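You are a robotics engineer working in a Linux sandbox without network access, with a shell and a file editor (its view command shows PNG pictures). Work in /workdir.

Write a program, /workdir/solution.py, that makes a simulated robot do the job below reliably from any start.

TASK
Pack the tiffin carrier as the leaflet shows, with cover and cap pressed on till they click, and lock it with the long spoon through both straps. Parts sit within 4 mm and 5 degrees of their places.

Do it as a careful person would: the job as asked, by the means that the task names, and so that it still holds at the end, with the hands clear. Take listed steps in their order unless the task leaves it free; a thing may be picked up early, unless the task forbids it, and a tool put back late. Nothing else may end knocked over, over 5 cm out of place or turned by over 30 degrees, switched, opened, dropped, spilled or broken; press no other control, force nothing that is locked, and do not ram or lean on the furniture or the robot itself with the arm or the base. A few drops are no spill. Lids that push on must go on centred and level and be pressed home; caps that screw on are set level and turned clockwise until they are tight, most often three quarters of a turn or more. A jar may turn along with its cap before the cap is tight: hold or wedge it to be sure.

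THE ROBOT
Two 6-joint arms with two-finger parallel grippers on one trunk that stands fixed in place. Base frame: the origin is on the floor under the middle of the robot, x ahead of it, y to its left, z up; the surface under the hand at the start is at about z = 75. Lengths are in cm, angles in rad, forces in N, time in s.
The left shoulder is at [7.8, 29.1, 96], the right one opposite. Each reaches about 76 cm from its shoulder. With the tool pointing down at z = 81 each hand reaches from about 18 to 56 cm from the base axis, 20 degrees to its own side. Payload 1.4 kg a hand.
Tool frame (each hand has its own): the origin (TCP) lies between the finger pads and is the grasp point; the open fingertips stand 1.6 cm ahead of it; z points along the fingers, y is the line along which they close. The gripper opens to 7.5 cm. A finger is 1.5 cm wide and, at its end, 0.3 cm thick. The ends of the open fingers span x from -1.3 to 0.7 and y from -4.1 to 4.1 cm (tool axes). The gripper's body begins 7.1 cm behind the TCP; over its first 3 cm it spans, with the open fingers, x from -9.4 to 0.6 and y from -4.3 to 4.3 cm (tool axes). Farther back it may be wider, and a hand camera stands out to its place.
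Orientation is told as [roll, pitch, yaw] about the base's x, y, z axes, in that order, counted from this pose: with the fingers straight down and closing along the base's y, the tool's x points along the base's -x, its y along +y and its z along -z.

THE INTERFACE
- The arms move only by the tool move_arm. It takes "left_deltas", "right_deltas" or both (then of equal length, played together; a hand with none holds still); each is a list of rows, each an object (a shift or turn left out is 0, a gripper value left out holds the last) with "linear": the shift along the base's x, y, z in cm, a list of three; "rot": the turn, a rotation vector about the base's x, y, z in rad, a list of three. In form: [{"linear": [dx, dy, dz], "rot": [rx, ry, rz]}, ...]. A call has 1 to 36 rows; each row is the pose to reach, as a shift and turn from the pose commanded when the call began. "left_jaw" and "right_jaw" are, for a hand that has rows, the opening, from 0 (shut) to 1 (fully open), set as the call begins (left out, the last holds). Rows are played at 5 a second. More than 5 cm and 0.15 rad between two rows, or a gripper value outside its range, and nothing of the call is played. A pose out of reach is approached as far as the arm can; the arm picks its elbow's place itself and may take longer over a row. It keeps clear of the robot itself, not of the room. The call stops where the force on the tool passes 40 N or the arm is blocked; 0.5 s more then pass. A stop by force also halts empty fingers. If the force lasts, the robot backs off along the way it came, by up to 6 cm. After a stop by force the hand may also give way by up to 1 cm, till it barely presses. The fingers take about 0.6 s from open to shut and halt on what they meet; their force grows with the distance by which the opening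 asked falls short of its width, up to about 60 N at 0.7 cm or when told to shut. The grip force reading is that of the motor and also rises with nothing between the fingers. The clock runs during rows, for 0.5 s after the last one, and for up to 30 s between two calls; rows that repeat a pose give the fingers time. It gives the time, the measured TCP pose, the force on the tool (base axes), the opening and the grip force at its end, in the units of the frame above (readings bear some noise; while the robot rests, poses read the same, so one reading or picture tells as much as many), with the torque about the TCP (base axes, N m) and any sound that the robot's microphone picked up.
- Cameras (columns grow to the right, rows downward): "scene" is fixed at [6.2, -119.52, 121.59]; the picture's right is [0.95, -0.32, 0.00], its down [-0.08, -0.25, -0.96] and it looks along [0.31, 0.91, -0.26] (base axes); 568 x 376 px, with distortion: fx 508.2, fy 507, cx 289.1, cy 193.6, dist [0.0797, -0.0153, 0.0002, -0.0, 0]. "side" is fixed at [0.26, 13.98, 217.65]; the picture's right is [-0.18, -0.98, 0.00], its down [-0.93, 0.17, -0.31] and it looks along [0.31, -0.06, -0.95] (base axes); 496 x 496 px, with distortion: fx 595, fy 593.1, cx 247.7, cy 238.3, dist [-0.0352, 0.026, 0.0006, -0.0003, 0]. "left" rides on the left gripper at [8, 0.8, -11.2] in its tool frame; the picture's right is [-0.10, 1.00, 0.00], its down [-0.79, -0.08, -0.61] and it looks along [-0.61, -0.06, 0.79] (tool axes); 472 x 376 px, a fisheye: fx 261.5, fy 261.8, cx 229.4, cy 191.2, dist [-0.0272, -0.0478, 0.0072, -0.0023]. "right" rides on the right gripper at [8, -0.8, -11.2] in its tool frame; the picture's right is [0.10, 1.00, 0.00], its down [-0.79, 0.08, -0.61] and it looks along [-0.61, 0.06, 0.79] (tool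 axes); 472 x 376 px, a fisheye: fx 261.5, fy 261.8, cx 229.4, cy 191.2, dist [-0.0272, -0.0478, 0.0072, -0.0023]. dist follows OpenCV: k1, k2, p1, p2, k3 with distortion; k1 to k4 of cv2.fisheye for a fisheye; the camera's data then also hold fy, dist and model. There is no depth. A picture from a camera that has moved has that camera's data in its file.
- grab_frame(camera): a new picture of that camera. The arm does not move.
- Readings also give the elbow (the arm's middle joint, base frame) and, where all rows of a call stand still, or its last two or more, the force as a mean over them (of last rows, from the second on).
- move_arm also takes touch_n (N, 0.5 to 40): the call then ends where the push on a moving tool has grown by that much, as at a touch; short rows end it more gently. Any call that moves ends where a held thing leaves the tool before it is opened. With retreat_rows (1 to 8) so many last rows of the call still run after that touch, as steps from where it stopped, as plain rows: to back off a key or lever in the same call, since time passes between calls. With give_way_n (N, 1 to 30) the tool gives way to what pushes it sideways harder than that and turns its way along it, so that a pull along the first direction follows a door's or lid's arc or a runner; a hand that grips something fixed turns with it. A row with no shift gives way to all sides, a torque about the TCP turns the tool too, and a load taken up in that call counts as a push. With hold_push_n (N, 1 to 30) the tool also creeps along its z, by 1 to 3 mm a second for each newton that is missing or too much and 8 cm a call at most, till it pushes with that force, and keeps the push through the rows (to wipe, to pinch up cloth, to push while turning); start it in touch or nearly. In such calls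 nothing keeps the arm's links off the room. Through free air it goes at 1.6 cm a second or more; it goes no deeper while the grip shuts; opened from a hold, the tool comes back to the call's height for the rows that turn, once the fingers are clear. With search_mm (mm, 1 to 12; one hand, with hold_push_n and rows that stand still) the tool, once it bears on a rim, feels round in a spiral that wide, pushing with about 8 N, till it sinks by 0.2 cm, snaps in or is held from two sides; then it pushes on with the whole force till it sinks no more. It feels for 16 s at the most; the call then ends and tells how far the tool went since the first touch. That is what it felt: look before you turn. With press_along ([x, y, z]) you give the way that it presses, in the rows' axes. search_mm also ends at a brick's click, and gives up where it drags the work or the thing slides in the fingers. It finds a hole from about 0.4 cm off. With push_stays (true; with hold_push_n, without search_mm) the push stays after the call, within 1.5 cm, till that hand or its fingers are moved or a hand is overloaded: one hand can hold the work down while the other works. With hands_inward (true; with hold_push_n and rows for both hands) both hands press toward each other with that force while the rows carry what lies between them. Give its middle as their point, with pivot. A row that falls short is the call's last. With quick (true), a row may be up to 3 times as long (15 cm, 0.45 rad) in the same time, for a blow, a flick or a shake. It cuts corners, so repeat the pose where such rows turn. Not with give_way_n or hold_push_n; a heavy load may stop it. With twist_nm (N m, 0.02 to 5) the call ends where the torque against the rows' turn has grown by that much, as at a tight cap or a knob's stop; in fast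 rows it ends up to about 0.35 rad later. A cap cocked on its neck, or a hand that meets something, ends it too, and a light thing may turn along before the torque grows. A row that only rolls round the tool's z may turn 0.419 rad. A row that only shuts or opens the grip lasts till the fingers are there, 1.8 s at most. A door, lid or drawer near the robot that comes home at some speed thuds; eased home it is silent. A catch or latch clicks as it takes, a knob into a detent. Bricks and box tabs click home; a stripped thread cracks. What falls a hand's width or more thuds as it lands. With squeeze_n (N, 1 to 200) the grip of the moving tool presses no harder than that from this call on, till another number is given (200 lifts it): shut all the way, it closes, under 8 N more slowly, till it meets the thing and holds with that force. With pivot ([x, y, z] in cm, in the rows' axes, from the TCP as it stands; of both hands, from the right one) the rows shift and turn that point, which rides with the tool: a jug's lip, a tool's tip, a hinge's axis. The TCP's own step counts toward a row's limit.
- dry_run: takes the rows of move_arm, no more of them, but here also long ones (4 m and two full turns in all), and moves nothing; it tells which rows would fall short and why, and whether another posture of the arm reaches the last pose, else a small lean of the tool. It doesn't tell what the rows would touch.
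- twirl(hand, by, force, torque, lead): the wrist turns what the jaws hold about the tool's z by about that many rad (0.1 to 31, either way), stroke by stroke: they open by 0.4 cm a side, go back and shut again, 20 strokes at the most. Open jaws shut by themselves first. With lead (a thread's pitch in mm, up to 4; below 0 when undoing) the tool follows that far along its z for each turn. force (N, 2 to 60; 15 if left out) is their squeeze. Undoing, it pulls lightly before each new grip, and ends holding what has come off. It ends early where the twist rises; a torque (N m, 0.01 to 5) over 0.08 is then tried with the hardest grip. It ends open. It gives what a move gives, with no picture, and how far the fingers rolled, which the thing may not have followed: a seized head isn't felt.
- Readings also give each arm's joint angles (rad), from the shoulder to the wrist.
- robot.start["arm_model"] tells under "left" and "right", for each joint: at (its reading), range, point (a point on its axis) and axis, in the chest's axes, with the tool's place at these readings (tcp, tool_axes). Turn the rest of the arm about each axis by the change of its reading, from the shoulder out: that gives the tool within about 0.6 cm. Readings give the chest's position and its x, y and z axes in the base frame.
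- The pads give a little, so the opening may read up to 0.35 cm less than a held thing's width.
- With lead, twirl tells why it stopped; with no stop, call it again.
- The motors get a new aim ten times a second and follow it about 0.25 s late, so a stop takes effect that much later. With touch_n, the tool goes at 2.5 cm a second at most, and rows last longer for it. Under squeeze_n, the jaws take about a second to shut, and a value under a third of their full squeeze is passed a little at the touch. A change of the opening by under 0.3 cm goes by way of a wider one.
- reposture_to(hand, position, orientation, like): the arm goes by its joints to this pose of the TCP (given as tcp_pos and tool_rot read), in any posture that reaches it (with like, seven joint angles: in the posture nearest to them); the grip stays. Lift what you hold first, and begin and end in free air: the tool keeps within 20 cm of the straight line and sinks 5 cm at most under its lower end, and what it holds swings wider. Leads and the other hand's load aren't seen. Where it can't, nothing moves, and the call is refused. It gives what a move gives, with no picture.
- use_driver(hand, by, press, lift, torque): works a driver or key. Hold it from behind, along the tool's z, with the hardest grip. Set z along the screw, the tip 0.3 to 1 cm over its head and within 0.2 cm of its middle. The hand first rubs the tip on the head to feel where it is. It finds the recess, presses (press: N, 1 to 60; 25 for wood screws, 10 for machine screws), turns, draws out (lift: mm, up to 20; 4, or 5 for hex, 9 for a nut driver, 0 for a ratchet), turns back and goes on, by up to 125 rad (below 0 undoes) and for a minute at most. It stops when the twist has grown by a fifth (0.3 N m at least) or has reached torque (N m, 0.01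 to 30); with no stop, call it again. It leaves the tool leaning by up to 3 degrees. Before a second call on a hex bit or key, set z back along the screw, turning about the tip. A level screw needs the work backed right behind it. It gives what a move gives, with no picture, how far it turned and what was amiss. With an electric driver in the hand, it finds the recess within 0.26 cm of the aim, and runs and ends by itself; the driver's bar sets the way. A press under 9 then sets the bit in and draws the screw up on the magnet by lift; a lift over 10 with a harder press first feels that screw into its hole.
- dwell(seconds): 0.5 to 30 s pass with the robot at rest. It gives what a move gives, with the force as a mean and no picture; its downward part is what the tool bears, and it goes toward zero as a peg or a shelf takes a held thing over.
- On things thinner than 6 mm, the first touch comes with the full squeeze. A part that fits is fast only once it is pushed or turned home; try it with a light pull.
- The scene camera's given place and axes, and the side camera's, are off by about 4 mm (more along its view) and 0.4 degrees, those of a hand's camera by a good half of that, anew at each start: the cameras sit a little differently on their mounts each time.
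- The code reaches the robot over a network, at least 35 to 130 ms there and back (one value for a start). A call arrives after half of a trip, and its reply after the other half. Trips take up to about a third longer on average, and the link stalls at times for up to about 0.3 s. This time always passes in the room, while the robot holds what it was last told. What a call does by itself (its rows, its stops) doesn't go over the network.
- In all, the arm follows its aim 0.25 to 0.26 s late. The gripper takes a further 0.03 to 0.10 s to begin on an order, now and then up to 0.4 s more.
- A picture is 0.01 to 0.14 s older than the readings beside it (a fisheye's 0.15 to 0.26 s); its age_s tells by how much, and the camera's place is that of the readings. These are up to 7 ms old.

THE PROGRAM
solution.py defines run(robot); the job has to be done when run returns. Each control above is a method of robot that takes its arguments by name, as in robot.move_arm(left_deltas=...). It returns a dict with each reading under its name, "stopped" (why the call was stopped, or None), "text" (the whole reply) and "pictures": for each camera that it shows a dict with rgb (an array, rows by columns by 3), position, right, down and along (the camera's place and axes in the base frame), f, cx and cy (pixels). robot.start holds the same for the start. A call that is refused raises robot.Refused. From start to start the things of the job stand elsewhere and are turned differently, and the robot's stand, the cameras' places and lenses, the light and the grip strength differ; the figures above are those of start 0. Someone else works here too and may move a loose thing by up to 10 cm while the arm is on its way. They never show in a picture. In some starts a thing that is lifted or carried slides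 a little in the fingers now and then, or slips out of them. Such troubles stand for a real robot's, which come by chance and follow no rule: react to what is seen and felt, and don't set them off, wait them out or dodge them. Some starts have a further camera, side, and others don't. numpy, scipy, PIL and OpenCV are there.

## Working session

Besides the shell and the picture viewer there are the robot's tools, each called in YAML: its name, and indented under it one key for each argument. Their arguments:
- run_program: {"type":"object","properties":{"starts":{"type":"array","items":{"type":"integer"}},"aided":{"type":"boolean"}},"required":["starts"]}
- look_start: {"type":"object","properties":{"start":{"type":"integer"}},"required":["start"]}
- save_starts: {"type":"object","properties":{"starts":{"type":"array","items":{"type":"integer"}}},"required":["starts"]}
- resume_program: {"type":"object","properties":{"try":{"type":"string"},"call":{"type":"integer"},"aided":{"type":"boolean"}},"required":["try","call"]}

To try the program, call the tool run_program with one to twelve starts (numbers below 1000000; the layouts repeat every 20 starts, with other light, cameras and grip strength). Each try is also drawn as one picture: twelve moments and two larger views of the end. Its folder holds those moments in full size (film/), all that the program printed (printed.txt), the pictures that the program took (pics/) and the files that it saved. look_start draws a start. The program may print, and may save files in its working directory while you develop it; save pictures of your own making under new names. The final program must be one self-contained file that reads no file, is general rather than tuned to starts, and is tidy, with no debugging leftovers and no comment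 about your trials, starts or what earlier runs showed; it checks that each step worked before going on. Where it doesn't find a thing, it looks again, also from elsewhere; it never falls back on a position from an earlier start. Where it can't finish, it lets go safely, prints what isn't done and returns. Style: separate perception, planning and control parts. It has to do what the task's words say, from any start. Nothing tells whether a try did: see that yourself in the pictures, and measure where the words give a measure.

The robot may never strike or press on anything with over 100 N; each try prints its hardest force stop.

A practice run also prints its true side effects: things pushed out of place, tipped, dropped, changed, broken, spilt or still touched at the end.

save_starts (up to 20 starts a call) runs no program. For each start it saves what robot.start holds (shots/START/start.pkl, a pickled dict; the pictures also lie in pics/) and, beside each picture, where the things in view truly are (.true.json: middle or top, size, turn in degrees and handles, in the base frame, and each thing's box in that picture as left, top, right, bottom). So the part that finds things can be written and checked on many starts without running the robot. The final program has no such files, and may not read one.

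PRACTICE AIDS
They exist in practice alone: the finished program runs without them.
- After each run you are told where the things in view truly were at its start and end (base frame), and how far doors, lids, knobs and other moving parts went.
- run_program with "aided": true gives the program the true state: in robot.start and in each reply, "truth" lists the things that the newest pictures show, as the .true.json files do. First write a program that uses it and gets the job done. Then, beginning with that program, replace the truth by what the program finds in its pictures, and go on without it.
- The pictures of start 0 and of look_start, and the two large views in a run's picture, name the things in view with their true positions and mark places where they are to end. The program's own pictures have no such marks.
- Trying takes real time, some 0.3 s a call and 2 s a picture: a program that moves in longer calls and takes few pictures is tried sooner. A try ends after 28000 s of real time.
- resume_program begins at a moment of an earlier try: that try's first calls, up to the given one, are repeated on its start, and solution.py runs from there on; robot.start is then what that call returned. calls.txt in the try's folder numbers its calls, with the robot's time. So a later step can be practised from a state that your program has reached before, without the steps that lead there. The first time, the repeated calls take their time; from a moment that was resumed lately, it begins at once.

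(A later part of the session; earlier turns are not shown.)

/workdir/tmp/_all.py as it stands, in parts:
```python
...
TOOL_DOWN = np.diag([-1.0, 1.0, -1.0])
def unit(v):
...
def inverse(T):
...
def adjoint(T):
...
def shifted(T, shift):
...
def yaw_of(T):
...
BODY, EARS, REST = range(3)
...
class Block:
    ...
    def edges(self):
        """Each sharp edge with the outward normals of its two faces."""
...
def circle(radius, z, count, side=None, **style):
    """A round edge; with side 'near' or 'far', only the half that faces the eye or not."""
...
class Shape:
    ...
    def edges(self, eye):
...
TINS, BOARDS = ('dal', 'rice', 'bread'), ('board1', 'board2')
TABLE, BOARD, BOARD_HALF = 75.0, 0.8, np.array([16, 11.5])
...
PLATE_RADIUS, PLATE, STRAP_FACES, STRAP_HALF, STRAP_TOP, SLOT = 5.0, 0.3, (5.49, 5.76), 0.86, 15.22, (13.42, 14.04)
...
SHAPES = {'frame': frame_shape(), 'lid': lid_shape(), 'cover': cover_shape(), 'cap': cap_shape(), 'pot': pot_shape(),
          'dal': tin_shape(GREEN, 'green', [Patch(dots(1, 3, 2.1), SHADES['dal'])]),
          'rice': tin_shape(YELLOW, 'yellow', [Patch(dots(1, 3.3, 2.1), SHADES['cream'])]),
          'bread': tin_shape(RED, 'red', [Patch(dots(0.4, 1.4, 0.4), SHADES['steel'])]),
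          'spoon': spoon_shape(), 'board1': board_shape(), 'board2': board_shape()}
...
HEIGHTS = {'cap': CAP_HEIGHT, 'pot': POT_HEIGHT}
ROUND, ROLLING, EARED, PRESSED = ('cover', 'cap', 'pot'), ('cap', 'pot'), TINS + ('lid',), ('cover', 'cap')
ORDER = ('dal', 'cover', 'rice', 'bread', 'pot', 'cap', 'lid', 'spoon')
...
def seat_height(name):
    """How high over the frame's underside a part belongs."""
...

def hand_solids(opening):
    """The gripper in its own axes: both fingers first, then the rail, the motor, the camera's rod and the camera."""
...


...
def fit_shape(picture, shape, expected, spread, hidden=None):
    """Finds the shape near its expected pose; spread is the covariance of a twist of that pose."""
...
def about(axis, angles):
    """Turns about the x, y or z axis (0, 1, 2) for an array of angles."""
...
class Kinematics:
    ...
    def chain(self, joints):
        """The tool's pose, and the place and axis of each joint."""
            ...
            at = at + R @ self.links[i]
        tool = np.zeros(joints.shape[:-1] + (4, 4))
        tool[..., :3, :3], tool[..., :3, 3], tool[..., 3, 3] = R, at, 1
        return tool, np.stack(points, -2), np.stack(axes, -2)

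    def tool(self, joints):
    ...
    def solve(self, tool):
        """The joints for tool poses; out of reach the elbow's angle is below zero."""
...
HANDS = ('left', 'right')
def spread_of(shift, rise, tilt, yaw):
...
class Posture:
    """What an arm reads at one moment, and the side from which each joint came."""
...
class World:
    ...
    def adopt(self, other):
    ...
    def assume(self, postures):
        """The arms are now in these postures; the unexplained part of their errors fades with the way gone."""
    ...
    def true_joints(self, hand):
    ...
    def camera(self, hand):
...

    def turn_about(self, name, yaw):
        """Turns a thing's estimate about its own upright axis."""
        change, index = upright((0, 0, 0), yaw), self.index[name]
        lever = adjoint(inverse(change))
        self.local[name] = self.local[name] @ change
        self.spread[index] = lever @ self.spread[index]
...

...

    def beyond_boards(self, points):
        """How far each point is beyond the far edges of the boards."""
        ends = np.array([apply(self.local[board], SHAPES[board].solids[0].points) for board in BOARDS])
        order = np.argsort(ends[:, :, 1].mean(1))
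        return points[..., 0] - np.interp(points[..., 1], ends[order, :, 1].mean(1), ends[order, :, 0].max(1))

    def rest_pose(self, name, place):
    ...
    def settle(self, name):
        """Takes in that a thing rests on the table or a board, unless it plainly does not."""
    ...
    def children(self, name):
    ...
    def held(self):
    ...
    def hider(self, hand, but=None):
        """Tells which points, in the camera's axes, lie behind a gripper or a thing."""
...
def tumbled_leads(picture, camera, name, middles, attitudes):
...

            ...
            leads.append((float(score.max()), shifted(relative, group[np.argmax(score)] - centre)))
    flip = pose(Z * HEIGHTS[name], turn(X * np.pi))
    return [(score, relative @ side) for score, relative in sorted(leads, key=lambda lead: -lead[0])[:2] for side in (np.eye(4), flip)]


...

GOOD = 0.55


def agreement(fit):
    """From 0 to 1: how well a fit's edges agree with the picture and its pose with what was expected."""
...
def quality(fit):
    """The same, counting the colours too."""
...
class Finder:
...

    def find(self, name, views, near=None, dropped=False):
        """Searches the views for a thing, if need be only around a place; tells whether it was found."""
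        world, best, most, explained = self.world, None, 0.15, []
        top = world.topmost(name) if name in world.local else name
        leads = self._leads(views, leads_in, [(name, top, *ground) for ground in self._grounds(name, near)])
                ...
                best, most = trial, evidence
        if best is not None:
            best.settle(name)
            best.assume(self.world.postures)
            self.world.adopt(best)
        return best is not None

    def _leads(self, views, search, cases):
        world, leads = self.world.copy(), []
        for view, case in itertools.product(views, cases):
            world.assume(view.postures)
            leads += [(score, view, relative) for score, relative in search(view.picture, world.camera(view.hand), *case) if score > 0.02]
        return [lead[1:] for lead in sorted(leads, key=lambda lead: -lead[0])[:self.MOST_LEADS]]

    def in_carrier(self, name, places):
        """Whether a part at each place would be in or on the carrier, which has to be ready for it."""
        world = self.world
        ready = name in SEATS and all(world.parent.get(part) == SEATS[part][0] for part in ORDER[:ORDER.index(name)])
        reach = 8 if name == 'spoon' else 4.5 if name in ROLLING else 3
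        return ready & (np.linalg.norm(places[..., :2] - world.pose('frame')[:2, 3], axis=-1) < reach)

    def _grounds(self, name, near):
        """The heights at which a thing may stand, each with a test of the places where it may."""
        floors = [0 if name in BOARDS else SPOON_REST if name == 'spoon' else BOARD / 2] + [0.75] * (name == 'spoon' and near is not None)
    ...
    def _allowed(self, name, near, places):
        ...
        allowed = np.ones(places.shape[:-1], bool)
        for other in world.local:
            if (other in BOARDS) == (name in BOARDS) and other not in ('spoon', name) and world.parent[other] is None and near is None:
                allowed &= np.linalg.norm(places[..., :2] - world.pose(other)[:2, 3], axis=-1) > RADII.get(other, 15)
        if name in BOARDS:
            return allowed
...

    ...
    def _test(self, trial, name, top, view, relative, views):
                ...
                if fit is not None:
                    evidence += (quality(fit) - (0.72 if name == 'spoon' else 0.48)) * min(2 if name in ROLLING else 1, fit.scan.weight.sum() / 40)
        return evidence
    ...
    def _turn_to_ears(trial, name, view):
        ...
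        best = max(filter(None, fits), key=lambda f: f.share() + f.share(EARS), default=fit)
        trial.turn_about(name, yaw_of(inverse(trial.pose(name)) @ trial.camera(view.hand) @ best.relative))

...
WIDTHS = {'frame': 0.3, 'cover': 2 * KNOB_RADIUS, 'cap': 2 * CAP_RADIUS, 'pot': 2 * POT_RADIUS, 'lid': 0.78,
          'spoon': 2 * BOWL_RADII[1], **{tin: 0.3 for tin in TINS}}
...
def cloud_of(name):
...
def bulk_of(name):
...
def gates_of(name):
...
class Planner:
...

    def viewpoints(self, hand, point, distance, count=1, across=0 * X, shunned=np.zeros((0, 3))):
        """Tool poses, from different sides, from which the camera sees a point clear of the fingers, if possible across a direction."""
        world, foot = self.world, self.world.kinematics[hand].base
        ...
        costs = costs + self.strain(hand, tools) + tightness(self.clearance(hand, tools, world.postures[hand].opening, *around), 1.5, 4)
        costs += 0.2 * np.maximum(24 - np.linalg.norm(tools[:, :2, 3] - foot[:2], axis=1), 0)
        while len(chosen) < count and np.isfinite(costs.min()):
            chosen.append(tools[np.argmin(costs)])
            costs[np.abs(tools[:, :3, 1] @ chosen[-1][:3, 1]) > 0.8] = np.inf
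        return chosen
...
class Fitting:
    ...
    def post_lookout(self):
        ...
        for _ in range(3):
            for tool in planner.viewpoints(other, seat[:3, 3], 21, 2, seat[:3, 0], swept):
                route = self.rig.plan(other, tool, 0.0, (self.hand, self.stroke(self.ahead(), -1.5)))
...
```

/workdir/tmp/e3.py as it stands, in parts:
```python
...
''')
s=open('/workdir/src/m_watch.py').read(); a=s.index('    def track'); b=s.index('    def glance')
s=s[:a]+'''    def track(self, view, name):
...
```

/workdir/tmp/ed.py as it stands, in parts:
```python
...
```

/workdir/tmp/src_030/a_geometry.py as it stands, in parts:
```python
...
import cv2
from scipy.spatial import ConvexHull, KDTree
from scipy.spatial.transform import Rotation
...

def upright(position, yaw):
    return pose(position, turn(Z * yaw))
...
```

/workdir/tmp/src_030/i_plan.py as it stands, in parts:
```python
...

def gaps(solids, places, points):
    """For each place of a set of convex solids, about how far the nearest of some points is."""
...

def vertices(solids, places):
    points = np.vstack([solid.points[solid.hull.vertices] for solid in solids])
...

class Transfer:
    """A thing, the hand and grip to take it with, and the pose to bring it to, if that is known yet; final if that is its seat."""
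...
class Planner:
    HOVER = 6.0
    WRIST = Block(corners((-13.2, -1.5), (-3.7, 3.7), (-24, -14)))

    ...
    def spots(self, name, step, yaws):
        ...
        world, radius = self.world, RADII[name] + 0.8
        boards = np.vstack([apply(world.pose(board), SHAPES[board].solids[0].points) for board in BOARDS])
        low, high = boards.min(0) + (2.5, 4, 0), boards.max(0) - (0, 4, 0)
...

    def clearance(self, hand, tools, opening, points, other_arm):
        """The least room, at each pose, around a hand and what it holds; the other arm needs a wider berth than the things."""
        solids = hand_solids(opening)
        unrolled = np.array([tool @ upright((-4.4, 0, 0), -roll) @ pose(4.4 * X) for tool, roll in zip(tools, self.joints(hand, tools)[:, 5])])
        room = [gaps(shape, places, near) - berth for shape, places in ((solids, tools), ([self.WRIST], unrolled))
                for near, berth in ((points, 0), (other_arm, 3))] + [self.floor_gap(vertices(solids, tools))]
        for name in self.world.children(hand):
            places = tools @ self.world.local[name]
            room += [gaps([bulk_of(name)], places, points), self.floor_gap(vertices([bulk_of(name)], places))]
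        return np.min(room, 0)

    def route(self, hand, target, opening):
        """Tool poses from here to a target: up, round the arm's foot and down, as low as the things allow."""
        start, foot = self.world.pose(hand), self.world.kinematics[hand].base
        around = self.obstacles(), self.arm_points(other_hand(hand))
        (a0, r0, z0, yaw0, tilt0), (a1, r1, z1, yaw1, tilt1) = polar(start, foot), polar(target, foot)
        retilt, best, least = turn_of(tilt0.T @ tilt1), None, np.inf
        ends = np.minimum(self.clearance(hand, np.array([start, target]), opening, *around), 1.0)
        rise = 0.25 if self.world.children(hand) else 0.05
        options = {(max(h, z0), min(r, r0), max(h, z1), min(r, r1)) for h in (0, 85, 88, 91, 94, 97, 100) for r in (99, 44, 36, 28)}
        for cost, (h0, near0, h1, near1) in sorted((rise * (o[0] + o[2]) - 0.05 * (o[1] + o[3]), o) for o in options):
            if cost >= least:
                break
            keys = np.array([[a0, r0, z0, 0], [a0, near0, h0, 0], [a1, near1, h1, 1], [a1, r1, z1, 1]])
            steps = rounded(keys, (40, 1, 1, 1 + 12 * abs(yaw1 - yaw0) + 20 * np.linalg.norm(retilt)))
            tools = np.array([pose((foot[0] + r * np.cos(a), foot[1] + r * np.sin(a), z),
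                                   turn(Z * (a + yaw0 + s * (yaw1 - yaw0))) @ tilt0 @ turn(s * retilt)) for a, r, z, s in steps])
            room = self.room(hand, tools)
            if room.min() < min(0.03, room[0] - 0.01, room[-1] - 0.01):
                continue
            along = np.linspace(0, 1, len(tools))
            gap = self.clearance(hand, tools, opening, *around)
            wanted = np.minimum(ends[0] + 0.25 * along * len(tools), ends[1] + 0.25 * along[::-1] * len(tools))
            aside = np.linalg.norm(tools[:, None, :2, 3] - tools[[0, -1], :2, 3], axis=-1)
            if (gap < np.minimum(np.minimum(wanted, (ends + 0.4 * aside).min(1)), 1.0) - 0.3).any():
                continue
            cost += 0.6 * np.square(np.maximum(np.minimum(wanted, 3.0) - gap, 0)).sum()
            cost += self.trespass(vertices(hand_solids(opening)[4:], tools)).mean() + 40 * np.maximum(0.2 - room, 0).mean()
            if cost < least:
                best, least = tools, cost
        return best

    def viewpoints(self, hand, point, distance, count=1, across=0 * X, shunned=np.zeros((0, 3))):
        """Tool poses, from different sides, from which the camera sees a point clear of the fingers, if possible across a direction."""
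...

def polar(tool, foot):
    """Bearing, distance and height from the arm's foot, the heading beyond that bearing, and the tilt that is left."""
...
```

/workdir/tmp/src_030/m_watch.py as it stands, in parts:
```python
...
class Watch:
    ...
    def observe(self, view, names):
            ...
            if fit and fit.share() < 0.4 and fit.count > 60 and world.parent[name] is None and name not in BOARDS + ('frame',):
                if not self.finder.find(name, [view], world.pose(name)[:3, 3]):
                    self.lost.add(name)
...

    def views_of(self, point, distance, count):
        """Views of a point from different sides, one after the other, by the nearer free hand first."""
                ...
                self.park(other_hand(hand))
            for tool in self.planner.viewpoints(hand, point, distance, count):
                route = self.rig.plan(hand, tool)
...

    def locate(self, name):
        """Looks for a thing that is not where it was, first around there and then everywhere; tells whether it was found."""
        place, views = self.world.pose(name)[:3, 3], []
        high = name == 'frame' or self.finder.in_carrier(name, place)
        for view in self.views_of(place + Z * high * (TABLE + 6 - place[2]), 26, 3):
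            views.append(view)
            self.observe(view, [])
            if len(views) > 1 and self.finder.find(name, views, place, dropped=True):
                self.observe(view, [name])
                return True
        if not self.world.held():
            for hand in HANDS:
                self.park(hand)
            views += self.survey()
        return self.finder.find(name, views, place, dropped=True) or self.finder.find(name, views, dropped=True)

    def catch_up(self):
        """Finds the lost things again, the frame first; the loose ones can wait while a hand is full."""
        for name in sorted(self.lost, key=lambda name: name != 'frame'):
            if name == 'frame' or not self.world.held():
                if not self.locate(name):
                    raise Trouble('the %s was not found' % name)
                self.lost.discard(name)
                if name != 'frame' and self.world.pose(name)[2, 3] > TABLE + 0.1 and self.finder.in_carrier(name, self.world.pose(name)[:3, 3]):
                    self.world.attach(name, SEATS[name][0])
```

```bash
cd /workdir/tmp; head -20 ../src/a_geometry.py; cat > e.py <<'E'
from ed import sub
import re
s=open('/workdir/src/i_plan.py').read()
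a=s.index('def gaps('); b=s.index('def vertices(')
s=s[:a]+'''def gaps(solids, places, points, reach=4.0):
    """For each place of a set of convex solids, about how far the nearest of some points is, up to a reach."""
    corner = np.vstack([solid.points for solid in solids])
    middle, half = (corner.max(0) + corner.min(0)) / 2, np.ptp(corner, axis=0) / 2 + reach
    least = np.full(len(places), reach)
    for first in range(0, len(places), 200):
        some = places[first:first + 200]
        centres = some[:, :3, :3] @ middle + some[:, :3, 3]
        near = points[(np.abs(points - centres.mean(0)) < np.abs(centres - centres.mean(0)).max(0) + np.linalg.norm(half)).all(1)]
        local = (some[:, :3, :3].transpose(0, 2, 1) @ (near.T - centres[:, :, None])).astype(np.float32)
        place, point = np.nonzero((np.abs(local) < half[:, None]).all(1))
        within = (local[place, :, point] + middle).T
        for solid in solids:
            np.minimum.at(least, first + place, (solid.planes[:, :3] @ within + solid.planes[:, 3:]).max(0))
    return least


'''+s[b:]
a=s.index('    def clearance('); b=s.index('    def viewpoints(')
s=s[:a]+'''    def clearance(self, hand, tools, opening, points, other_arm):
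        """The least room, at each pose, around a hand and what it holds; the other arm needs a wider berth than the things."""
        solids = hand_solids(opening)
        unrolled = tools @ pose(-4.4 * X) @ poses_of(0, about(2, -self.joints(hand, tools)[:, 5])) @ pose(4.4 * X)
        room = [gaps(shape, places, near, 4.0 + berth) - berth for shape, places in ((solids, tools), ([self.WRIST], unrolled))
                for near, berth in ((points, 0), (other_arm, self.BERTH))] + [self.floor_gap(vertices(solids, tools))]
        for name in self.world.children(hand):
            places = tools @ self.world.local[name]
            room += [gaps([bulk_of(name)], places, points), self.floor_gap(vertices([bulk_of(name)], places))]
        return np.min(room, 0)

    def hazard(self, hand, tools, opening):
        """A cost for passing low near things that may have been moved, and for carrying where a fall would do harm."""
        world = self.world
        body = vertices(hand_solids(opening), tools)
        lowest, cost = body[..., 2].min(1), 0.5 * self.trespass(body)
        for name in world.children(hand):
            load = vertices([bulk_of(name)], tools @ world.local[name])
            lowest = np.minimum(lowest, load[..., 2].min(1))
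            cost += np.clip(0.4 * (self.floor_gap(load) - 3), 0, 2) + np.clip(world.before_boards(load.mean(1)), 0, 6)
        near = [np.clip(apply(world.pose(name), cloud_of(name))[:, 2].max() + 2 - lowest, 0, 1)
                * (np.linalg.norm(tools[:, :2, 3] - world.pose(name)[:2, 3], axis=1) < 17) for name in self.loose()]
        return cost + 2.5 * np.max(near, 0, initial=0)

    def route(self, hand, target, opening):
        """Tool poses from here to a target, round the arm's foot, by the way of least toll; or None."""
        lattice = Lattice(self.world.pose(hand), target, self.world.kinematics[hand].base)
        around, ends = (self.obstacles(), self.arm_points(other_hand(hand))), np.array([self.world.pose(hand), target])
        end_gaps, least_room = self.clearance(hand, ends, opening, *around), min(0.03, self.room(hand, ends).min() - 0.01)

        def tolls(tools, slack):
            """The cost of each centimetre at some poses. Right above its ends a way may be as narrow as it is there."""
            room, toll = self.room(hand, tools), np.full(len(tools), np.inf)
            tools, reached = tools[room > least_room], room > least_room
            gap = self.clearance(hand, tools, opening, *around)
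            aside = np.linalg.norm(tools[:, None, :2, 3] - ends[:, :2, 3], axis=-1) + 0.3 * np.abs(tools[:, None, 2, 3] - ends[:, 2, 3])
            narrow = np.where(gap > np.minimum((end_gaps + 0.4 * aside).min(1), 1.0) - slack, 3 * np.square(np.maximum(3 - gap, 0)), np.inf)
            toll[reached] = 1 + narrow + 20 * np.maximum(0.2 - room[reached], 0) + self.hazard(hand, tools, opening)
            return toll
        toll = tolls(lattice.tools(lattice.nodes), 0.1)
        for _ in range(8):
            path = lattice.cheapest(toll)
            if path is None:
                break
            for rounding in (8, 2):
                steps = lattice.rounded(path, rounding)
                blocked = np.isinf(tolls(lattice.tools(steps), 0.4))
                if not blocked.any():
                    return lattice.tools(steps)
            toll[lattice.nearest(path[1:-1] or path, steps[blocked])] = np.inf
        return None

'''+s[b:]
a=s.index('def polar(')
s=s[:a].rstrip()+'\n'
s=s.replace("    HOVER = 6.0\n","    HOVER, BERTH = 6.0, 3.0\n")
s=s.replace('class Transfer:','''class Lattice:
    """The ways between two tool poses. A node gives the share of the swing round the arm's foot, the distance from it, and the height."""
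    MOVES = [move for move in itertools.product((0, 1), (-1, 0, 1), (-1, 0, 1)) if any(move)]

    def __init__(self, start, target, foot):
        self.foot = foot
        (self.bearing, r0, z0, self.yaw, self.tilt), (bearing, r1, z1, yaw, tilt) = self._polar(start), self._polar(target)
        self.swing, self.spin, self.retilt = bearing - self.bearing, yaw - self.yaw, turn_of(self.tilt.T @ tilt)
        self.scales = np.array([np.linalg.norm([45 * self.swing, 14 * self.spin, *(20 * self.retilt), 0.1]), 1, 1])
        axes = np.linspace(0, 1, int(self.scales[0] / 3) + 2), self._levels(r0, r1, np.arange(18, 63, 3.0)), self._levels(z0, z1, np.arange(78, 104, 2.0))
        self.nodes = np.stack(np.meshgrid(*axes, indexing='ij'), -1).reshape(-1, 3)
        self.first, self.last = self.nearest(np.arange(len(self.nodes)), np.array([(0, r0, z0), (1, r1, z1)]))
        index = np.pad(np.arange(len(self.nodes)).reshape([len(axis) for axis in axes]), 1, constant_values=-1)
        links = np.hstack([(index.ravel(), np.roll(index, np.negative(move), (0, 1, 2)).ravel()) for move in self.MOVES])
        self.links = links[:, (links >= 0).all(0)]

    def _polar(self, tool):
        """Bearing, distance and height from the foot, the heading beyond that bearing, and the tilt that is left."""
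        x, y = tool[:2, 3] - self.foot[:2]
        bearing, heading = np.arctan2(y, x), np.arctan2(-tool[0, 1], tool[1, 1])
        return bearing, np.hypot(x, y), tool[2, 3], wrap(heading - bearing), turn(-Z * heading) @ tool[:3, :3]

    @staticmethod
    def _levels(a, b, regular):
        return np.unique(np.append(regular[np.minimum(np.abs(regular - a), np.abs(regular - b)) > 0.8], (a, b)))

    def tools(self, nodes):
        share, distance, height = nodes.T
        bearing = self.bearing + share * self.swing
        places = np.stack([self.foot[0] + distance * np.cos(bearing), self.foot[1] + distance * np.sin(bearing), height], -1)
        return poses_of(places, about(2, bearing + self.yaw + share * self.spin) @ self.tilt @ turn(share[:, None] * self.retilt))

    def nearest(self, among, points):
        return np.array(among)[np.linalg.norm((self.nodes[among] - points[:, None]) * self.scales, axis=-1).argmin(1)]

    def cheapest(self, tolls):
        """The numbers of the nodes on the cheapest way, or None."""
        a, b = self.links[:, np.isfinite(tolls[self.links]).all(0)]
        costs = (np.linalg.norm((self.nodes[a] - self.nodes[b]) * self.scales, axis=1) + 1e-6) * (tolls[a] + tolls[b])
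        before = dijkstra(csr_matrix((costs, (a, b)), (len(tolls),) * 2), indices=self.first, return_predecessors=True)[1]
        path = [self.last]
        while before[path[0]] >= 0:
            path.insert(0, before[path[0]])
        return path if path[0] == self.first else None

    def rounded(self, path, passes):
        """Steps of about a centimetre along a way, with its corners rounded."""
        keys = self.nodes[path]
        lengths = np.append(0, np.cumsum(np.linalg.norm(np.diff(keys, axis=0) * self.scales, axis=1) + 1e-6))
        steps = np.stack([np.interp(np.linspace(0, lengths[-1], int(lengths[-1]) + 3), lengths, column) for column in keys.T], -1)
        for _ in range(passes):
            steps[1:-1] = (steps[:-2] + steps[1:-1] + steps[2:]) / 3
        return steps


class Transfer:''')
open('/workdir/src/i_plan.py','w').write(s)
sub('a_','def upright(','''def poses_of(positions, turns):
    poses = np.zeros(turns.shape[:-2] + (4, 4))
    poses[..., :3, :3], poses[..., :3, 3], poses[..., 3, 3] = turns, positions, 1
    return poses


def upright(''')
sub('a_','from scipy.spatial import','from scipy.sparse import csr_matrix\nfrom scipy.sparse.csgraph import dijkstra\nfrom scipy.spatial import')
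sub('e_','''        tool = np.zeros(joints.shape[:-1] + (4, 4))
        tool[..., :3, :3], tool[..., :3, 3], tool[..., 3, 3] = R, at, 1
        return tool, np.stack''','''        return poses_of(at, R), np.stack''')
sub('f_','''    def beyond_boards(self, points):
        """How far each point is beyond the far edges of the boards."""
        ends = np.array([apply(self.local[board], SHAPES[board].solids[0].points) for board in BOARDS])
        order = np.argsort(ends[:, :, 1].mean(1))
        return points[..., 0] - np.interp(points[..., 1], ends[order, :, 1].mean(1), ends[order, :, 0].max(1))
''','''    def board_corners(self):
        return np.array([apply(self.local[board], SHAPES[board].solids[0].points) for board in BOARDS])

    def beyond_boards(self, points):
        """How far each point is beyond the far edges of the boards."""
        ends = self.board_corners()
        order = np.argsort(ends[:, :, 1].mean(1))
        return points[..., 0] - np.interp(points[..., 1], ends[order, :, 1].mean(1), ends[order, :, 0].max(1))

    def before_boards(self, points):
        """How far each point is short of the boards' near edge, where the table soon ends."""
        return self.board_corners()[..., 0].min() - points[..., 0]
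''')
sub('i_',"boards = np.vstack([apply(world.pose(board), SHAPES[board].solids[0].points) for board in BOARDS])","boards = np.vstack(world.board_corners())")
E
python3 e.py; sed -n '/^def turn(/,/^def turn_of/p' ../src/a_geometry.py
```

```text
import copy
import functools
import itertools
import re

import numpy as np
import cv2
from scipy.spatial import ConvexHull, KDTree
from scipy.spatial.transform import Rotation

# ======================================================================================
# Geometry: poses are 4x4 matrices, twists are (shift, turn) in the pose's own axes.
# ======================================================================================

X, Y, Z = np.eye(3)
TOOL_DOWN = np.diag([-1.0, 1.0, -1.0])


def unit(v):
    return v / (np.linalg.norm(v, axis=-1, keepdims=True) + 1e-12)
def turn(w):
    angle = float(np.sqrt(np.dot(w, w)))
    if angle < 1e-12:
        return np.eye(3)
    k = skew(np.asarray(w) / angle)
    return np.eye(3) + np.sin(angle) * k + (1 - np.cos(angle)) * k @ k


def turn_of(R):
```

```bash
cd /workdir/tmp; export OMP_NUM_THREADS=1 OPENBLAS_NUM_THREADS=1; cat > e.py <<'E'
from ed import sub
sub('i_',"        return poses_of(places, about(2, bearing + self.yaw + share * self.spin) @ self.tilt @ turn(share[:, None] * self.retilt))",
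"""        tilts = self.tilt @ Rotation.from_rotvec(share[:, None] * self.retilt).as_matrix()
        return poses_of(places, about(2, bearing + self.yaw + share * self.spin) @ tilts)""")
sub('h_',"""    return X * (gates_of(name)[0][0] + 2.0) if name == 'spoon' else Z * (STRAP_TOP + 1.2 - seat_height(name))""",
"""    if name == 'spoon':
        return X * (gates_of(name)[0][0] + 2.5)
    return Z * ((seat_height('lid') + 1.5 if name in ROLLING else STRAP_TOP + 1.2) - seat_height(name))""")
E
python3 e.py; cat > w4.py <<'E'
from dev import *
import harness
tot=[]; ims=[]
for run in sys.argv[1:]:
  for f in sorted(glob.glob(f'/workdir/runs/{run}/ck/*.pkl')):
    job,ex=pickle.load(open(f,'rb')); W=job.world; P=job.planner; P.barred=[]; P.failed=[]
    if len(W.local)<11: continue
    if 't' in ex:
        t0=ex['t']; name=t0.name; t=P.toward_seat(name) if name!='frame' else t0
        if t is None: print(f,'no transfer'); continue
        target=(t.goal@pose(run_up(name)) if t.final else shifted(t.goal,1.5*Z))@inverse(W.local[name]); op=W.postures[t.hand].opening
    else:
        todo=[n for n in ORDER if W.parent[n] is None]
        if not todo or W.held(): continue
        t=P.toward_seat(todo[0])
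        if t is None: continue
        name=t.name; target=shifted(W.pose(name)@t.grip,Z*6); op=WIDTHS[name]+2
    tt=time.time(); r=P.route(t.hand,target,op); tt=time.time()-tt; tot.append(tt)
    if r is None: print(f[14:],name,'NONE'); continue
    around=P.obstacles(),P.arm_points(other_hand(t.hand)); g=P.clearance(t.hand,r,op,*around)
    print(f[14:],name,'held' if 't' in ex else '    ','%.1fs'%tt,len(r),'gap %.1f'%g[4:-4].min(initial=9),'z',np.round(r[np.linspace(0,len(r)-1,12).astype(int),2,3]).astype(int))
    im=np.full((260,330,3),255,np.uint8)
    for p in around[0]: cv2.circle(im,(int(165-p[1]*2.6),int(190-p[0]*2.6)),0,(120,120,120)); cv2.circle(im,(int(165-p[1]*2.6),int(255-(p[2]-75)*2.6)),0,(120,120,120))
    for p in r[:,:3,3]: cv2.circle(im,(int(165-p[1]*2.6),int(190-p[0]*2.6)),1,(255,0,0)); cv2.circle(im,(int(165-p[1]*2.6),int(255-(p[2]-75)*2.6)),1,(0,0,255))
    ims.append(label(im,name+(' held' if 't' in ex else '')))
print(np.mean(tot),np.max(tot)); grid(ims[:16],4)
E
python3 w4.py 030_start49
```

```text
030_start49/ck/021.pkl dal      0.1s 32 gap 4.0 z [102 100  98  96  95  93  92  91  90  88  87  86]
030_start49/ck/032.pkl frame held 0.1s 34 gap 3.1 z [89 91 92 92 92 92 92 92 92 92 91 90]
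030_start49/ck/041.pkl dal      0.1s 82 gap 1.7 z [103 100 100 100 100 100  98  95  92  88  86  86]
030_start49/ck/054.pkl dal held 0.1s 37 gap 2.1 z [82 84 85 87 89 91 92 95 97 98 98 96]
030_start49/ck/086.pkl cover      0.1s 84 gap 1.7 z [103 102 100  97  94  91  88  85  84  84  86  84]
030_start49/ck/104.pkl cover held 0.0s 35 gap 2.1 z [80 82 84 86 88 89 91 92 94 95 95 94]
030_start49/ck/141.pkl rice      0.0s 24 gap 2.6 z [94 93 92 92 91 91 90 90 89 88 87 86]
030_start49/ck/151.pkl rice held 0.1s 46 gap 2.5 z [82 84 86 89 92 95 97 98 98 98 98 96]
030_start49/ck/172.pkl bread      0.1s 58 gap 3.4 z [103 100  99  97  94  92  90  90  89  87  86  86]
030_start49/ck/186.pkl bread held 0.1s 63 gap 2.7 z [82 84 84 84 84 84 85 88 92 96 98 96]
030_start49/ck/208.pkl pot      0.1s 52 gap 4.0 z [96 96 96 96 95 93 90 88 88 88 87 84]
030_start49/ck/220.pkl pot held 0.1s 56 gap 2.1 z [81 82 82 82 82 82 83 85 89 92 94 92]
030_start49/ck/247.pkl cap      0.1s 40 gap 2.5 z [95 95 95 94 92 91 89 88 87 86 84 83]
030_start49/ck/257.pkl cap held 0.0s 16 gap 2.3 z [79 79 79 80 80 80 80 80 80 80 80 79]
030_start49/ck/265.pkl cap NONE
030_start49/ck/279.pkl cap      0.0s 7 gap 9.0 z [79 79 80 80 81 81 82 82 82 82 83 84]
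030_start49/ck/304.pkl cap held 0.1s 33 gap 2.1 z [80 81 83 85 87 89 91 93 94 94 93 91]
030_start49/ck/324.pkl lid      0.1s 58 gap 2.8 z [93 95 96 96 96 96 96 94 93 91 88 86]
030_start49/ck/337.pkl lid held 0.2s 66 gap 1.6 z [82 84 84 84 84 85 89 92 96 98 98 95]
030_start49/ck/357.pkl spoon      0.1s 51 gap 2.9 z [97 97 97 97 96 95 92 91 89 87 85 84]
030_start49/ck/407.pkl spoon      0.0s 11 gap 4.0 z [84 84 84 84 84 84 84 84 84 84 84 84]
0.0819488252912249 0.15320444107055664
```

```bash
cd /workdir/tmp; export OMP_NUM_THREADS=1 OPENBLAS_NUM_THREADS=1; grep -v '^\[ck' ../runs/030_start49/calls.log | awk '/pick cap/{f=1} f' | grep -E '^(==|!!)|look' | cut -c1-130 | head -22; sed -i 's/        if not todo or W.held(): continue/        if not todo: continue\n        if W.held(): t=P.toward_seat(W.held()[0]); print(f[14:],"retry",t and (lambda r:r is not None and len(r))(P.route(t.hand,(t.goal@pose(run_up(t.name)) if t.final else shifted(t.goal,1.5*Z))@inverse(W.local[t.name]),3.1))); continue/' w4.py; python3 w4.py $(cd ../runs; ls -d 030_* 027_*) > w4.out; grep -E 'NONE|retry|no transfer' w4.out | grep -v 'retry [0-9]'; grep -c . w4.out; grep 'start49.*retry' w4.out | head -2; tail -1 w4.out; awk '{for(i=1;i<=NF;i++) if($i=="gap" && $(i+1)<1.0) print}' w4.out | head -20
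```

```text
== pick cap left -0.3 ('odd', 2.0, 4.2, array([-0.15,  0.  , -0.99]))
250 look l  cap 0.96/48/3 board1 0.92/44/2 board2 0.91/24/2 dal 0.82/102/3 rice 0.86/46/1 frame 0.87/81/4
252 look l  cap 0.95/35/1 board1 0.94/43/4 dal 0.83/47/1 frame 0.87/50/2
257 look l  cap 0.92/24/0 board1 0.96/53/3 dal 0.86/47/1 frame 0.92/48/1
== down cap [46.05 14.38 76.85] tilt 0.53 cost 1.1
260 look l  cap 0.92/23/1 board1 0.92/46/4
268 look l  board1 0.97/82/3 board2 0.95/39/0 lid 0.91/87/0 dal 0.79/109/3 rice 0.86/115/1 bread 0.92/138/1 pot 0.96/64/1 frame 0.
271 look l  board1 0.95/60/1 frame 0.66/24/0
== find cap True (array([45.54, 13.95, 75.78]), array([ 0., -0.,  1.]))
271 look l  cap 0.97/70/0 board1 0.95/60/0 frame 0.70/24/0
== pick cap right 1.9 final
277 look r  cap 0.96/74/2 board1 0.96/59/5
279 look r  cap 0.04/73/1 board1 0.94/53/1
!! TROUBLE the cap is not where it was
288 look l  board1 0.97/82/3 board2 0.90/39/0 lid 0.95/115/0 dal 0.77/108/2 rice 0.86/115/1 bread 0.92/152/1 pot 0.95/65/1 frame 0
291 look l  board1 0.95/54/1 dal 0.75/24/1 frame 0.69/30/1
== find cap True (array([45.16,  6.27, 75.78]), array([-0., -0.,  1.]))
291 look l  cap 0.94/76/0 board1 0.95/54/0 dal 0.76/25/1 frame 0.71/30/1
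== pick cap right 1.4 final
297 look r  cap 0.95/73/1 board1 0.93/84/1
299 look r  cap 0.95/73/0 board1 0.96/81/1
304 look r  cap 0.94/55/1 board1 0.96/81/0
/workdir/runs/027_start25/ck/033.pkl no transfer
027_start30/ck/107.pkl cover NONE
027_start30/ck/263.pkl pot NONE
/workdir/runs/027_start32/ck/053.pkl no transfer
166
027_start34/ck/060.pkl dal      0.2s 100 gap -6.1 z [103 100 100 100 100 100 100 100  98  94  93  86]
027_start28/ck/079.pkl cover      0.2s 87 gap -1.3 z [103 100 100  98  97  95  93  89  86  85  85  84]
027_start31/ck/021.pkl dal      0.1s 77 gap 0.6 z [103 100 100 100 100 100  99  95  91  88  85  85]
027_start34/ck/060.pkl dal      0.2s 100 gap -6.1 z [103 100 100 100 100 100 100 100  98  94  93  86]Traceback (most recent call last):
  File "/workdir/tmp/w4.py", line 15, in <module>
    if W.held(): t=P.toward_seat(W.held()[0]); print(f[14:],"retry",t and (lambda r:r is not None and len(r))(P.route(t.hand,(t.goal@pose(run_up(t.name)) if t.final else shifted(t.goal,1.5*Z))@inverse(W.local[t.name]),3.1))); continue
                   ~~~~~~~~~~~~~^^^^^^^^^^^^^
  File "/workdir/tmp/_all.py", line 1767, in toward_seat
    direct = self.to_seat(name)
  File "/workdir/tmp/_all.py", line 1697, in to_seat
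    seats, costs = self.seating(name, points)
                   ~~~~~~~~~~~~^^^^^^^^^^^^^^
  File "/workdir/tmp/_all.py", line 1686, in seating
    seats = self.world.pose(SEATS[name][0]) @ seat_poses(name)
                            ~~~~~^^^^^^
KeyError: 'frame'
```

View /workdir/tmp/a.jpg

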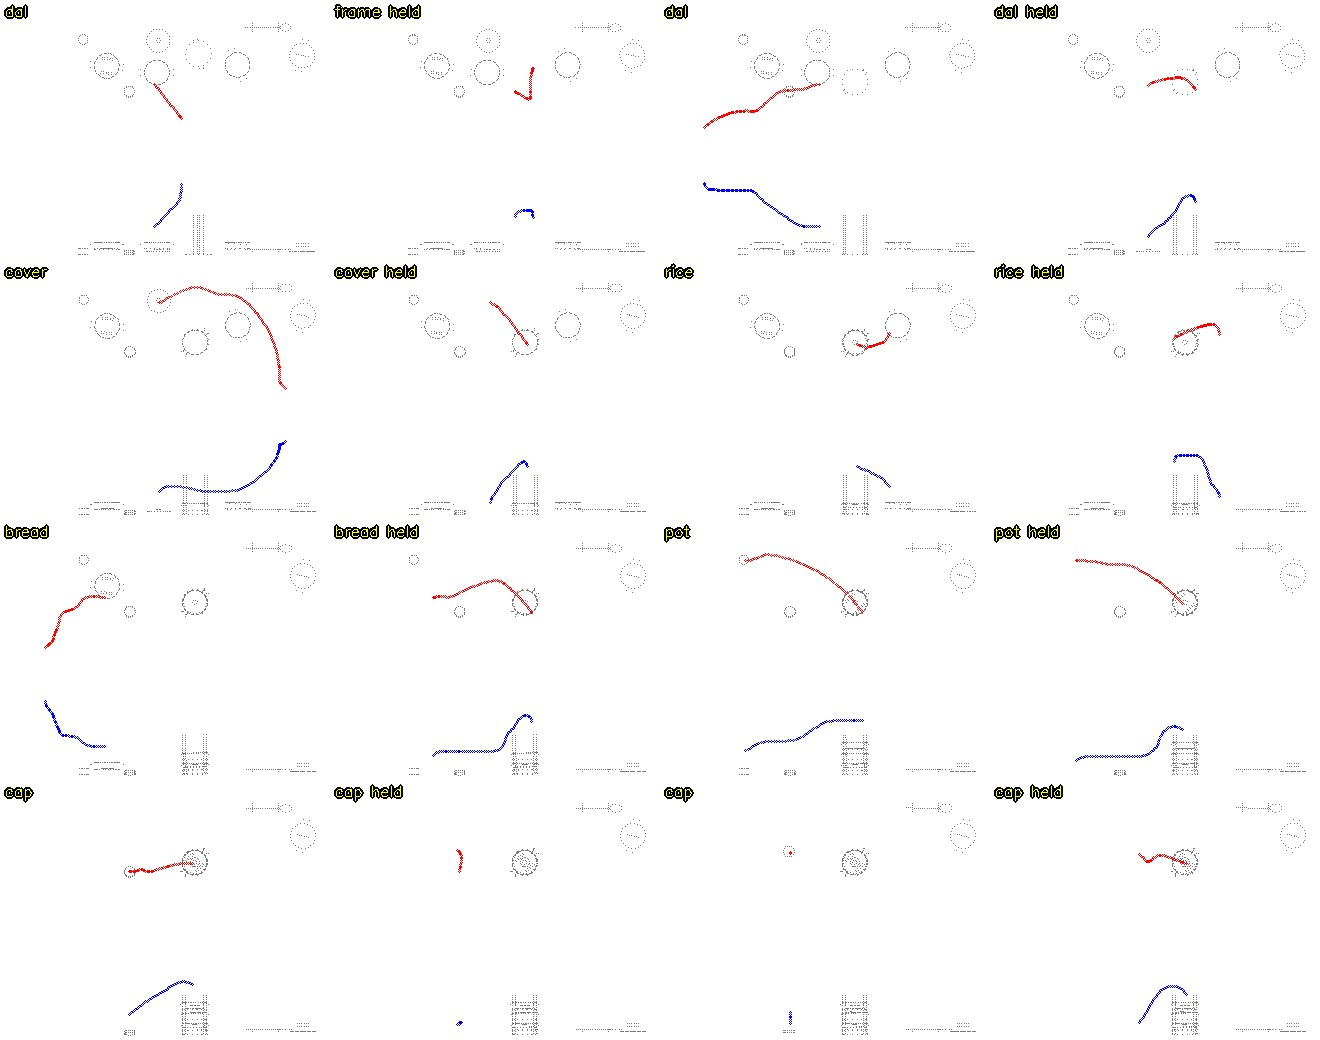

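```bash
cd /workdir/tmp; export OMP_NUM_THREADS=1 OPENBLAS_NUM_THREADS=1; cat > e.py <<'E'
from ed import sub
sub('i_',"""        costs = (np.linalg.norm((self.nodes[a] - self.nodes[b]) * self.scales, axis=1) + 1e-6) * (tolls[a] + tolls[b])
""","""        places = np.column_stack([self.tools(self.nodes)[:, :3, 3], 0.5 * self.scales[0] * self.nodes[:, 0]])
        costs = (np.linalg.norm(places[a] - places[b], axis=1) + 1e-6) * (tolls[a] + tolls[b])
""")
# viewpoints: shun earlier ones
sub('i_','''    def viewpoints(self, hand, point, distance, count=1, across=0 * X, shunned=np.zeros((0, 3))):
        """Tool poses, from different sides, from which the camera sees a point clear of the fingers, if possible across a direction."""''',
'''    def viewpoints(self, hand, point, distance, count, taken=(), across=0 * X, shunned=np.zeros((0, 3))):
        """Tool poses from which the camera sees a point clear of the fingers: from different sides, apart from where some views
        were taken, and if possible across a direction."""''')
sub('i_','''        costs += 0.2 * np.maximum(24 - np.linalg.norm(tools[:, :2, 3] - foot[:2], axis=1), 0)
''','''        costs += 0.2 * np.maximum(24 - np.linalg.norm(tools[:, :2, 3] - foot[:2], axis=1), 0)
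        for view in taken:
            costs += 0.3 * np.maximum(12 - np.linalg.norm((tools @ world.mounts[hand] - view.picture.given)[:, :3, 3], axis=1), 0)
''')
sub('n_',"planner.viewpoints(other, seat[:3, 3], 21, 2, seat[:3, 0], swept)","planner.viewpoints(other, seat[:3, 3], 21, 2, (), seat[:3, 0], swept)")
# finder
sub('g_','''    def find(self, name, views, near=None, dropped=False):
        """Searches the views for a thing, if need be only around a place; tells whether it was found."""
        world, best, most, explained = self.world, None, 0.15, []
''','''    def find(self, name, views, near=None, least=LIKELY):
        """Takes over the result of a search if enough speaks for it; tells whether so."""
        evidence, found = self.search(name, views, near)
        if evidence > least:
            self.world.adopt(found)
        return evidence > least

    def search(self, name, views, near=None, dropped=False):
        """Searches the views for a thing, if need be only around a place. Returns the evidence for the best find, and the world with it."""
        world, best, most, explained = self.world, None, 0.0, []
''')
sub('g_','''        if best is not None:
            best.settle(name)
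            best.assume(self.world.postures)
            self.world.adopt(best)
        return best is not None
''','''        if best is not None:
            if dropped and name == 'cap' and self._right_way_round(best, views) < 0:
                best.turn_over(name)
            best.settle(name)
            best.assume(self.world.postures)
        return most, best

    @staticmethod
    def _right_way_round(world, views):
        """How much speaks for the cap lying as it is thought to: only its hollow side shows an inner rim."""
        votes = 0.0
        for view in views:
            world.assume(view.postures)
            fit = world.fit(view, 'cap')
            facing = unit(inverse(fit.relative)[:3, 3])[2] if agreement(fit) > GOOD else 0.0
            if abs(facing) > 0.45:
                relative = fit.relative @ overturn('cap') if facing > 0 else fit.relative
                hollow = fit_shape(view.picture, SHAPES['cap'], relative, spread_of(0.1, 0.1, 0.03, 0.001), world.hider(view.hand, 'cap'))
                if hollow is not None:
                    votes += facing * (0.55 - hollow.share(EARS)) * np.sum(hollow.scan.edges.group == EARS)
        return votes
''')
sub('g_','''    flip = pose(Z * HEIGHTS[name], turn(X * np.pi))
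    return [(score, relative @ side) for score, relative in sorted(leads, key=lambda lead: -lead[0])[:2] for side in (np.eye(4), flip)]''',
'''    return [(score, relative @ side) for score, relative in sorted(leads, key=lambda lead: -lead[0])[:2] for side in (np.eye(4), overturn(name))]''')
sub('c_','''def hand_solids(''','''def overturn(name):
    """The change of pose that stands a cap or pot on its head in the same place."""
    return pose(Z * HEIGHTS[name], turn(X * np.pi))


def hand_solids(''')
sub('f_','''    def turn_about(self, name, yaw):
        """Turns a thing's estimate about its own upright axis."""
        change, index = upright((0, 0, 0), yaw), self.index[name]
        lever = adjoint(inverse(change))
''','''    def revise(self, name, change):
        """Changes a thing's estimate by a pose in its own axes, for another that looks much the same."""
        lever, index = adjoint(inverse(change)), self.index[name]
''')
sub('g_',"best.turn_over(name)","best.revise(name, overturn(name))")
sub('g_',"trial.turn_about(name, yaw_of(inverse(trial.pose(name)) @ trial.camera(view.hand) @ best.relative))",
 "trial.revise(name, upright((0, 0, 0), yaw_of(inverse(trial.pose(name)) @ trial.camera(view.hand) @ best.relative)))")
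sub('g_',"GOOD = 0.55\n","GOOD, LIKELY, SURE = 0.55, 0.15, 0.55\n")
sub('g_','''                    evidence += (quality(fit) - (0.72 if name == 'spoon' else 0.48)) * min(2 if name in ROLLING else 1, fit.scan.weight.sum() / 40)''',
'''                    merit = 2 * (quality(fit) - 0.72) if name == 'spoon' else quality(fit) - 0.48
                    evidence += merit * min(2 if name in ROLLING else 1, fit.scan.weight.sum() / 40)''')
sub('g_','''        for other in world.local:
            if (other in BOARDS) == (name in BOARDS) and other not in ('spoon', name) and world.parent[other] is None and near is None:
''','''        for other in world.local:
            rivals = (other in BOARDS) == (name in BOARDS) if near is None else name == 'frame' and other in EARED
            if rivals and other not in ('spoon', name) and world.parent[other] is None:
''')
# watch
sub('m_','''    def views_of(self, point, distance, count):''','''    def views_of(self, point, distance, count, taken=()):''')
sub('m_','self.planner.viewpoints(hand, point, distance, count)','self.planner.viewpoints(hand, point, distance, count, taken)')
s=open('/workdir/src/m_watch.py').read()
a=s.index('    def locate('); b=s.index('    def catch_up(')
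s=s[:a]+'''    def locate(self, name):
        """Looks for a thing that is not where it was: around there, then wherever it seems to be, and all over. Tells whether it was found."""
        world, views = self.world, []
        place = point = world.pose(name)[:3, 3]
        for attempt in range(4):
            high = name == 'frame' or self.finder.in_carrier(name, point)
            for view in self.views_of(np.append(point[:2], TABLE + 6 * high), 34 if name == 'frame' else 26, 2, views):
                views.append(view)
                self.observe(view, [])
                if len(views) > 1:
                    evidence, found = self.finder.search(name, views, point, dropped=True)
                    if evidence > SURE:
                        world.adopt(found)
                        self.observe(view, [name])
                        return True
            if attempt == 1 and not world.held():
                for hand in HANDS:
                    self.park(hand)
                views += self.survey()
            evidence, found = max((self.finder.search(name, views, near, dropped=True) for near in (place, None)), key=lambda result: result[0])
            point = found.pose(name)[:3, 3] if evidence > LIKELY else place + 10 * turn(Z * 2.1 * attempt)[0]
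        if evidence > LIKELY:
            world.adopt(found)
        return evidence > LIKELY

'''+s[b:]
open('/workdir/src/m_watch.py','w').write(s)
sub('m_',"if not self.finder.find(name, [view], world.pose(name)[:3, 3]):","if not self.finder.find(name, [view], world.pose(name)[:3, 3], 0.3):")
E
python3 e.py; grep -n 'finder\.\|dropped' ../src/*.py | cut -c1-170; cat > w5.py <<'E'
from dev import *
import harness
job,ex=pickle.load(open('/workdir/runs/030_start40/ck/%s'%sorted(os.listdir('/workdir/runs/030_start40/ck'))[-1],'rb')); W=job.world; P=job.planner
def T(p,r): return pose(p,Rotation.from_euler('xyz',r).as_matrix()@TOOL_DOWN)
for h,t,op in (('left',T([38.6,15.15,106.12],[-0.056,-0.684,-1.239]),5.08),('right',T([30.75,3.84,88.97],[-0.087,-0.436,-0.33]),2.9)):
    W.postures[h]=Posture(W.kinematics[h].solve(t),np.zeros(6),op)
A,B=P.arm_points('left'),P.arm_points('right'); d,i=KDTree(B).query(A); k=d.argmin(); print(d.min(),A[k],B[i[k]])
print(gaps(hand_solids(5.08),W.pose('left')[None],B,20))
for h in HANDS: print(W.kinematics[h].chain(W.true_joints(h))[1])
E
python3 w5.py
```

```text
../src/f_world.py:185:        """A thing has dropped onto what is below it, within this many cm of straight down."""
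../src/g_find.py:153:    def search(self, name, views, near=None, dropped=False):
../src/g_find.py:158:        if dropped and name in ROLLING:
../src/g_find.py:170:            if dropped and name == 'cap' and self._right_way_round(best, views) < 0:
../src/m_watch.py:43:                if name not in self.world.local and not self.finder.find(name, views) and name in BOARDS:
../src/m_watch.py:78:                if not self.finder.find(name, [view], world.pose(name)[:3, 3], 0.3):
../src/m_watch.py:103:            high = name == 'frame' or self.finder.in_carrier(name, point)
../src/m_watch.py:108:                    evidence, found = self.finder.search(name, views, point, dropped=True)
../src/m_watch.py:117:            evidence, found = max((self.finder.search(name, views, near, dropped=True) for near in (place, None)), key=lambda result: result[0])
../src/m_watch.py:130:                if name != 'frame' and self.world.pose(name)[2, 3] > TABLE + 0.1 and self.finder.in_carrier(name, self.world.pose(name)[:3, 3]):
6.073350487652452 [ 34.99  10.46 114.78] [ 32.52   6.26 111.16]
[5]
[[  6.    30.01  95.99]
 [  7.93  29.52  95.99]
 [ 11.14  28.7  122.18]
 [ 34.79  22.65 128.51]
 [ 37.61  21.93 121.7 ]
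 [ 37.61  21.93 121.7 ]]
[[  6.   -29.99  95.99]
 [  7.06 -28.29  95.99]
 [ 15.36 -14.93 117.2 ]
 [ 28.49   6.21 113.07]
 [ 28.6    6.4  105.67]
 [ 28.6    6.4  105.67]]
```

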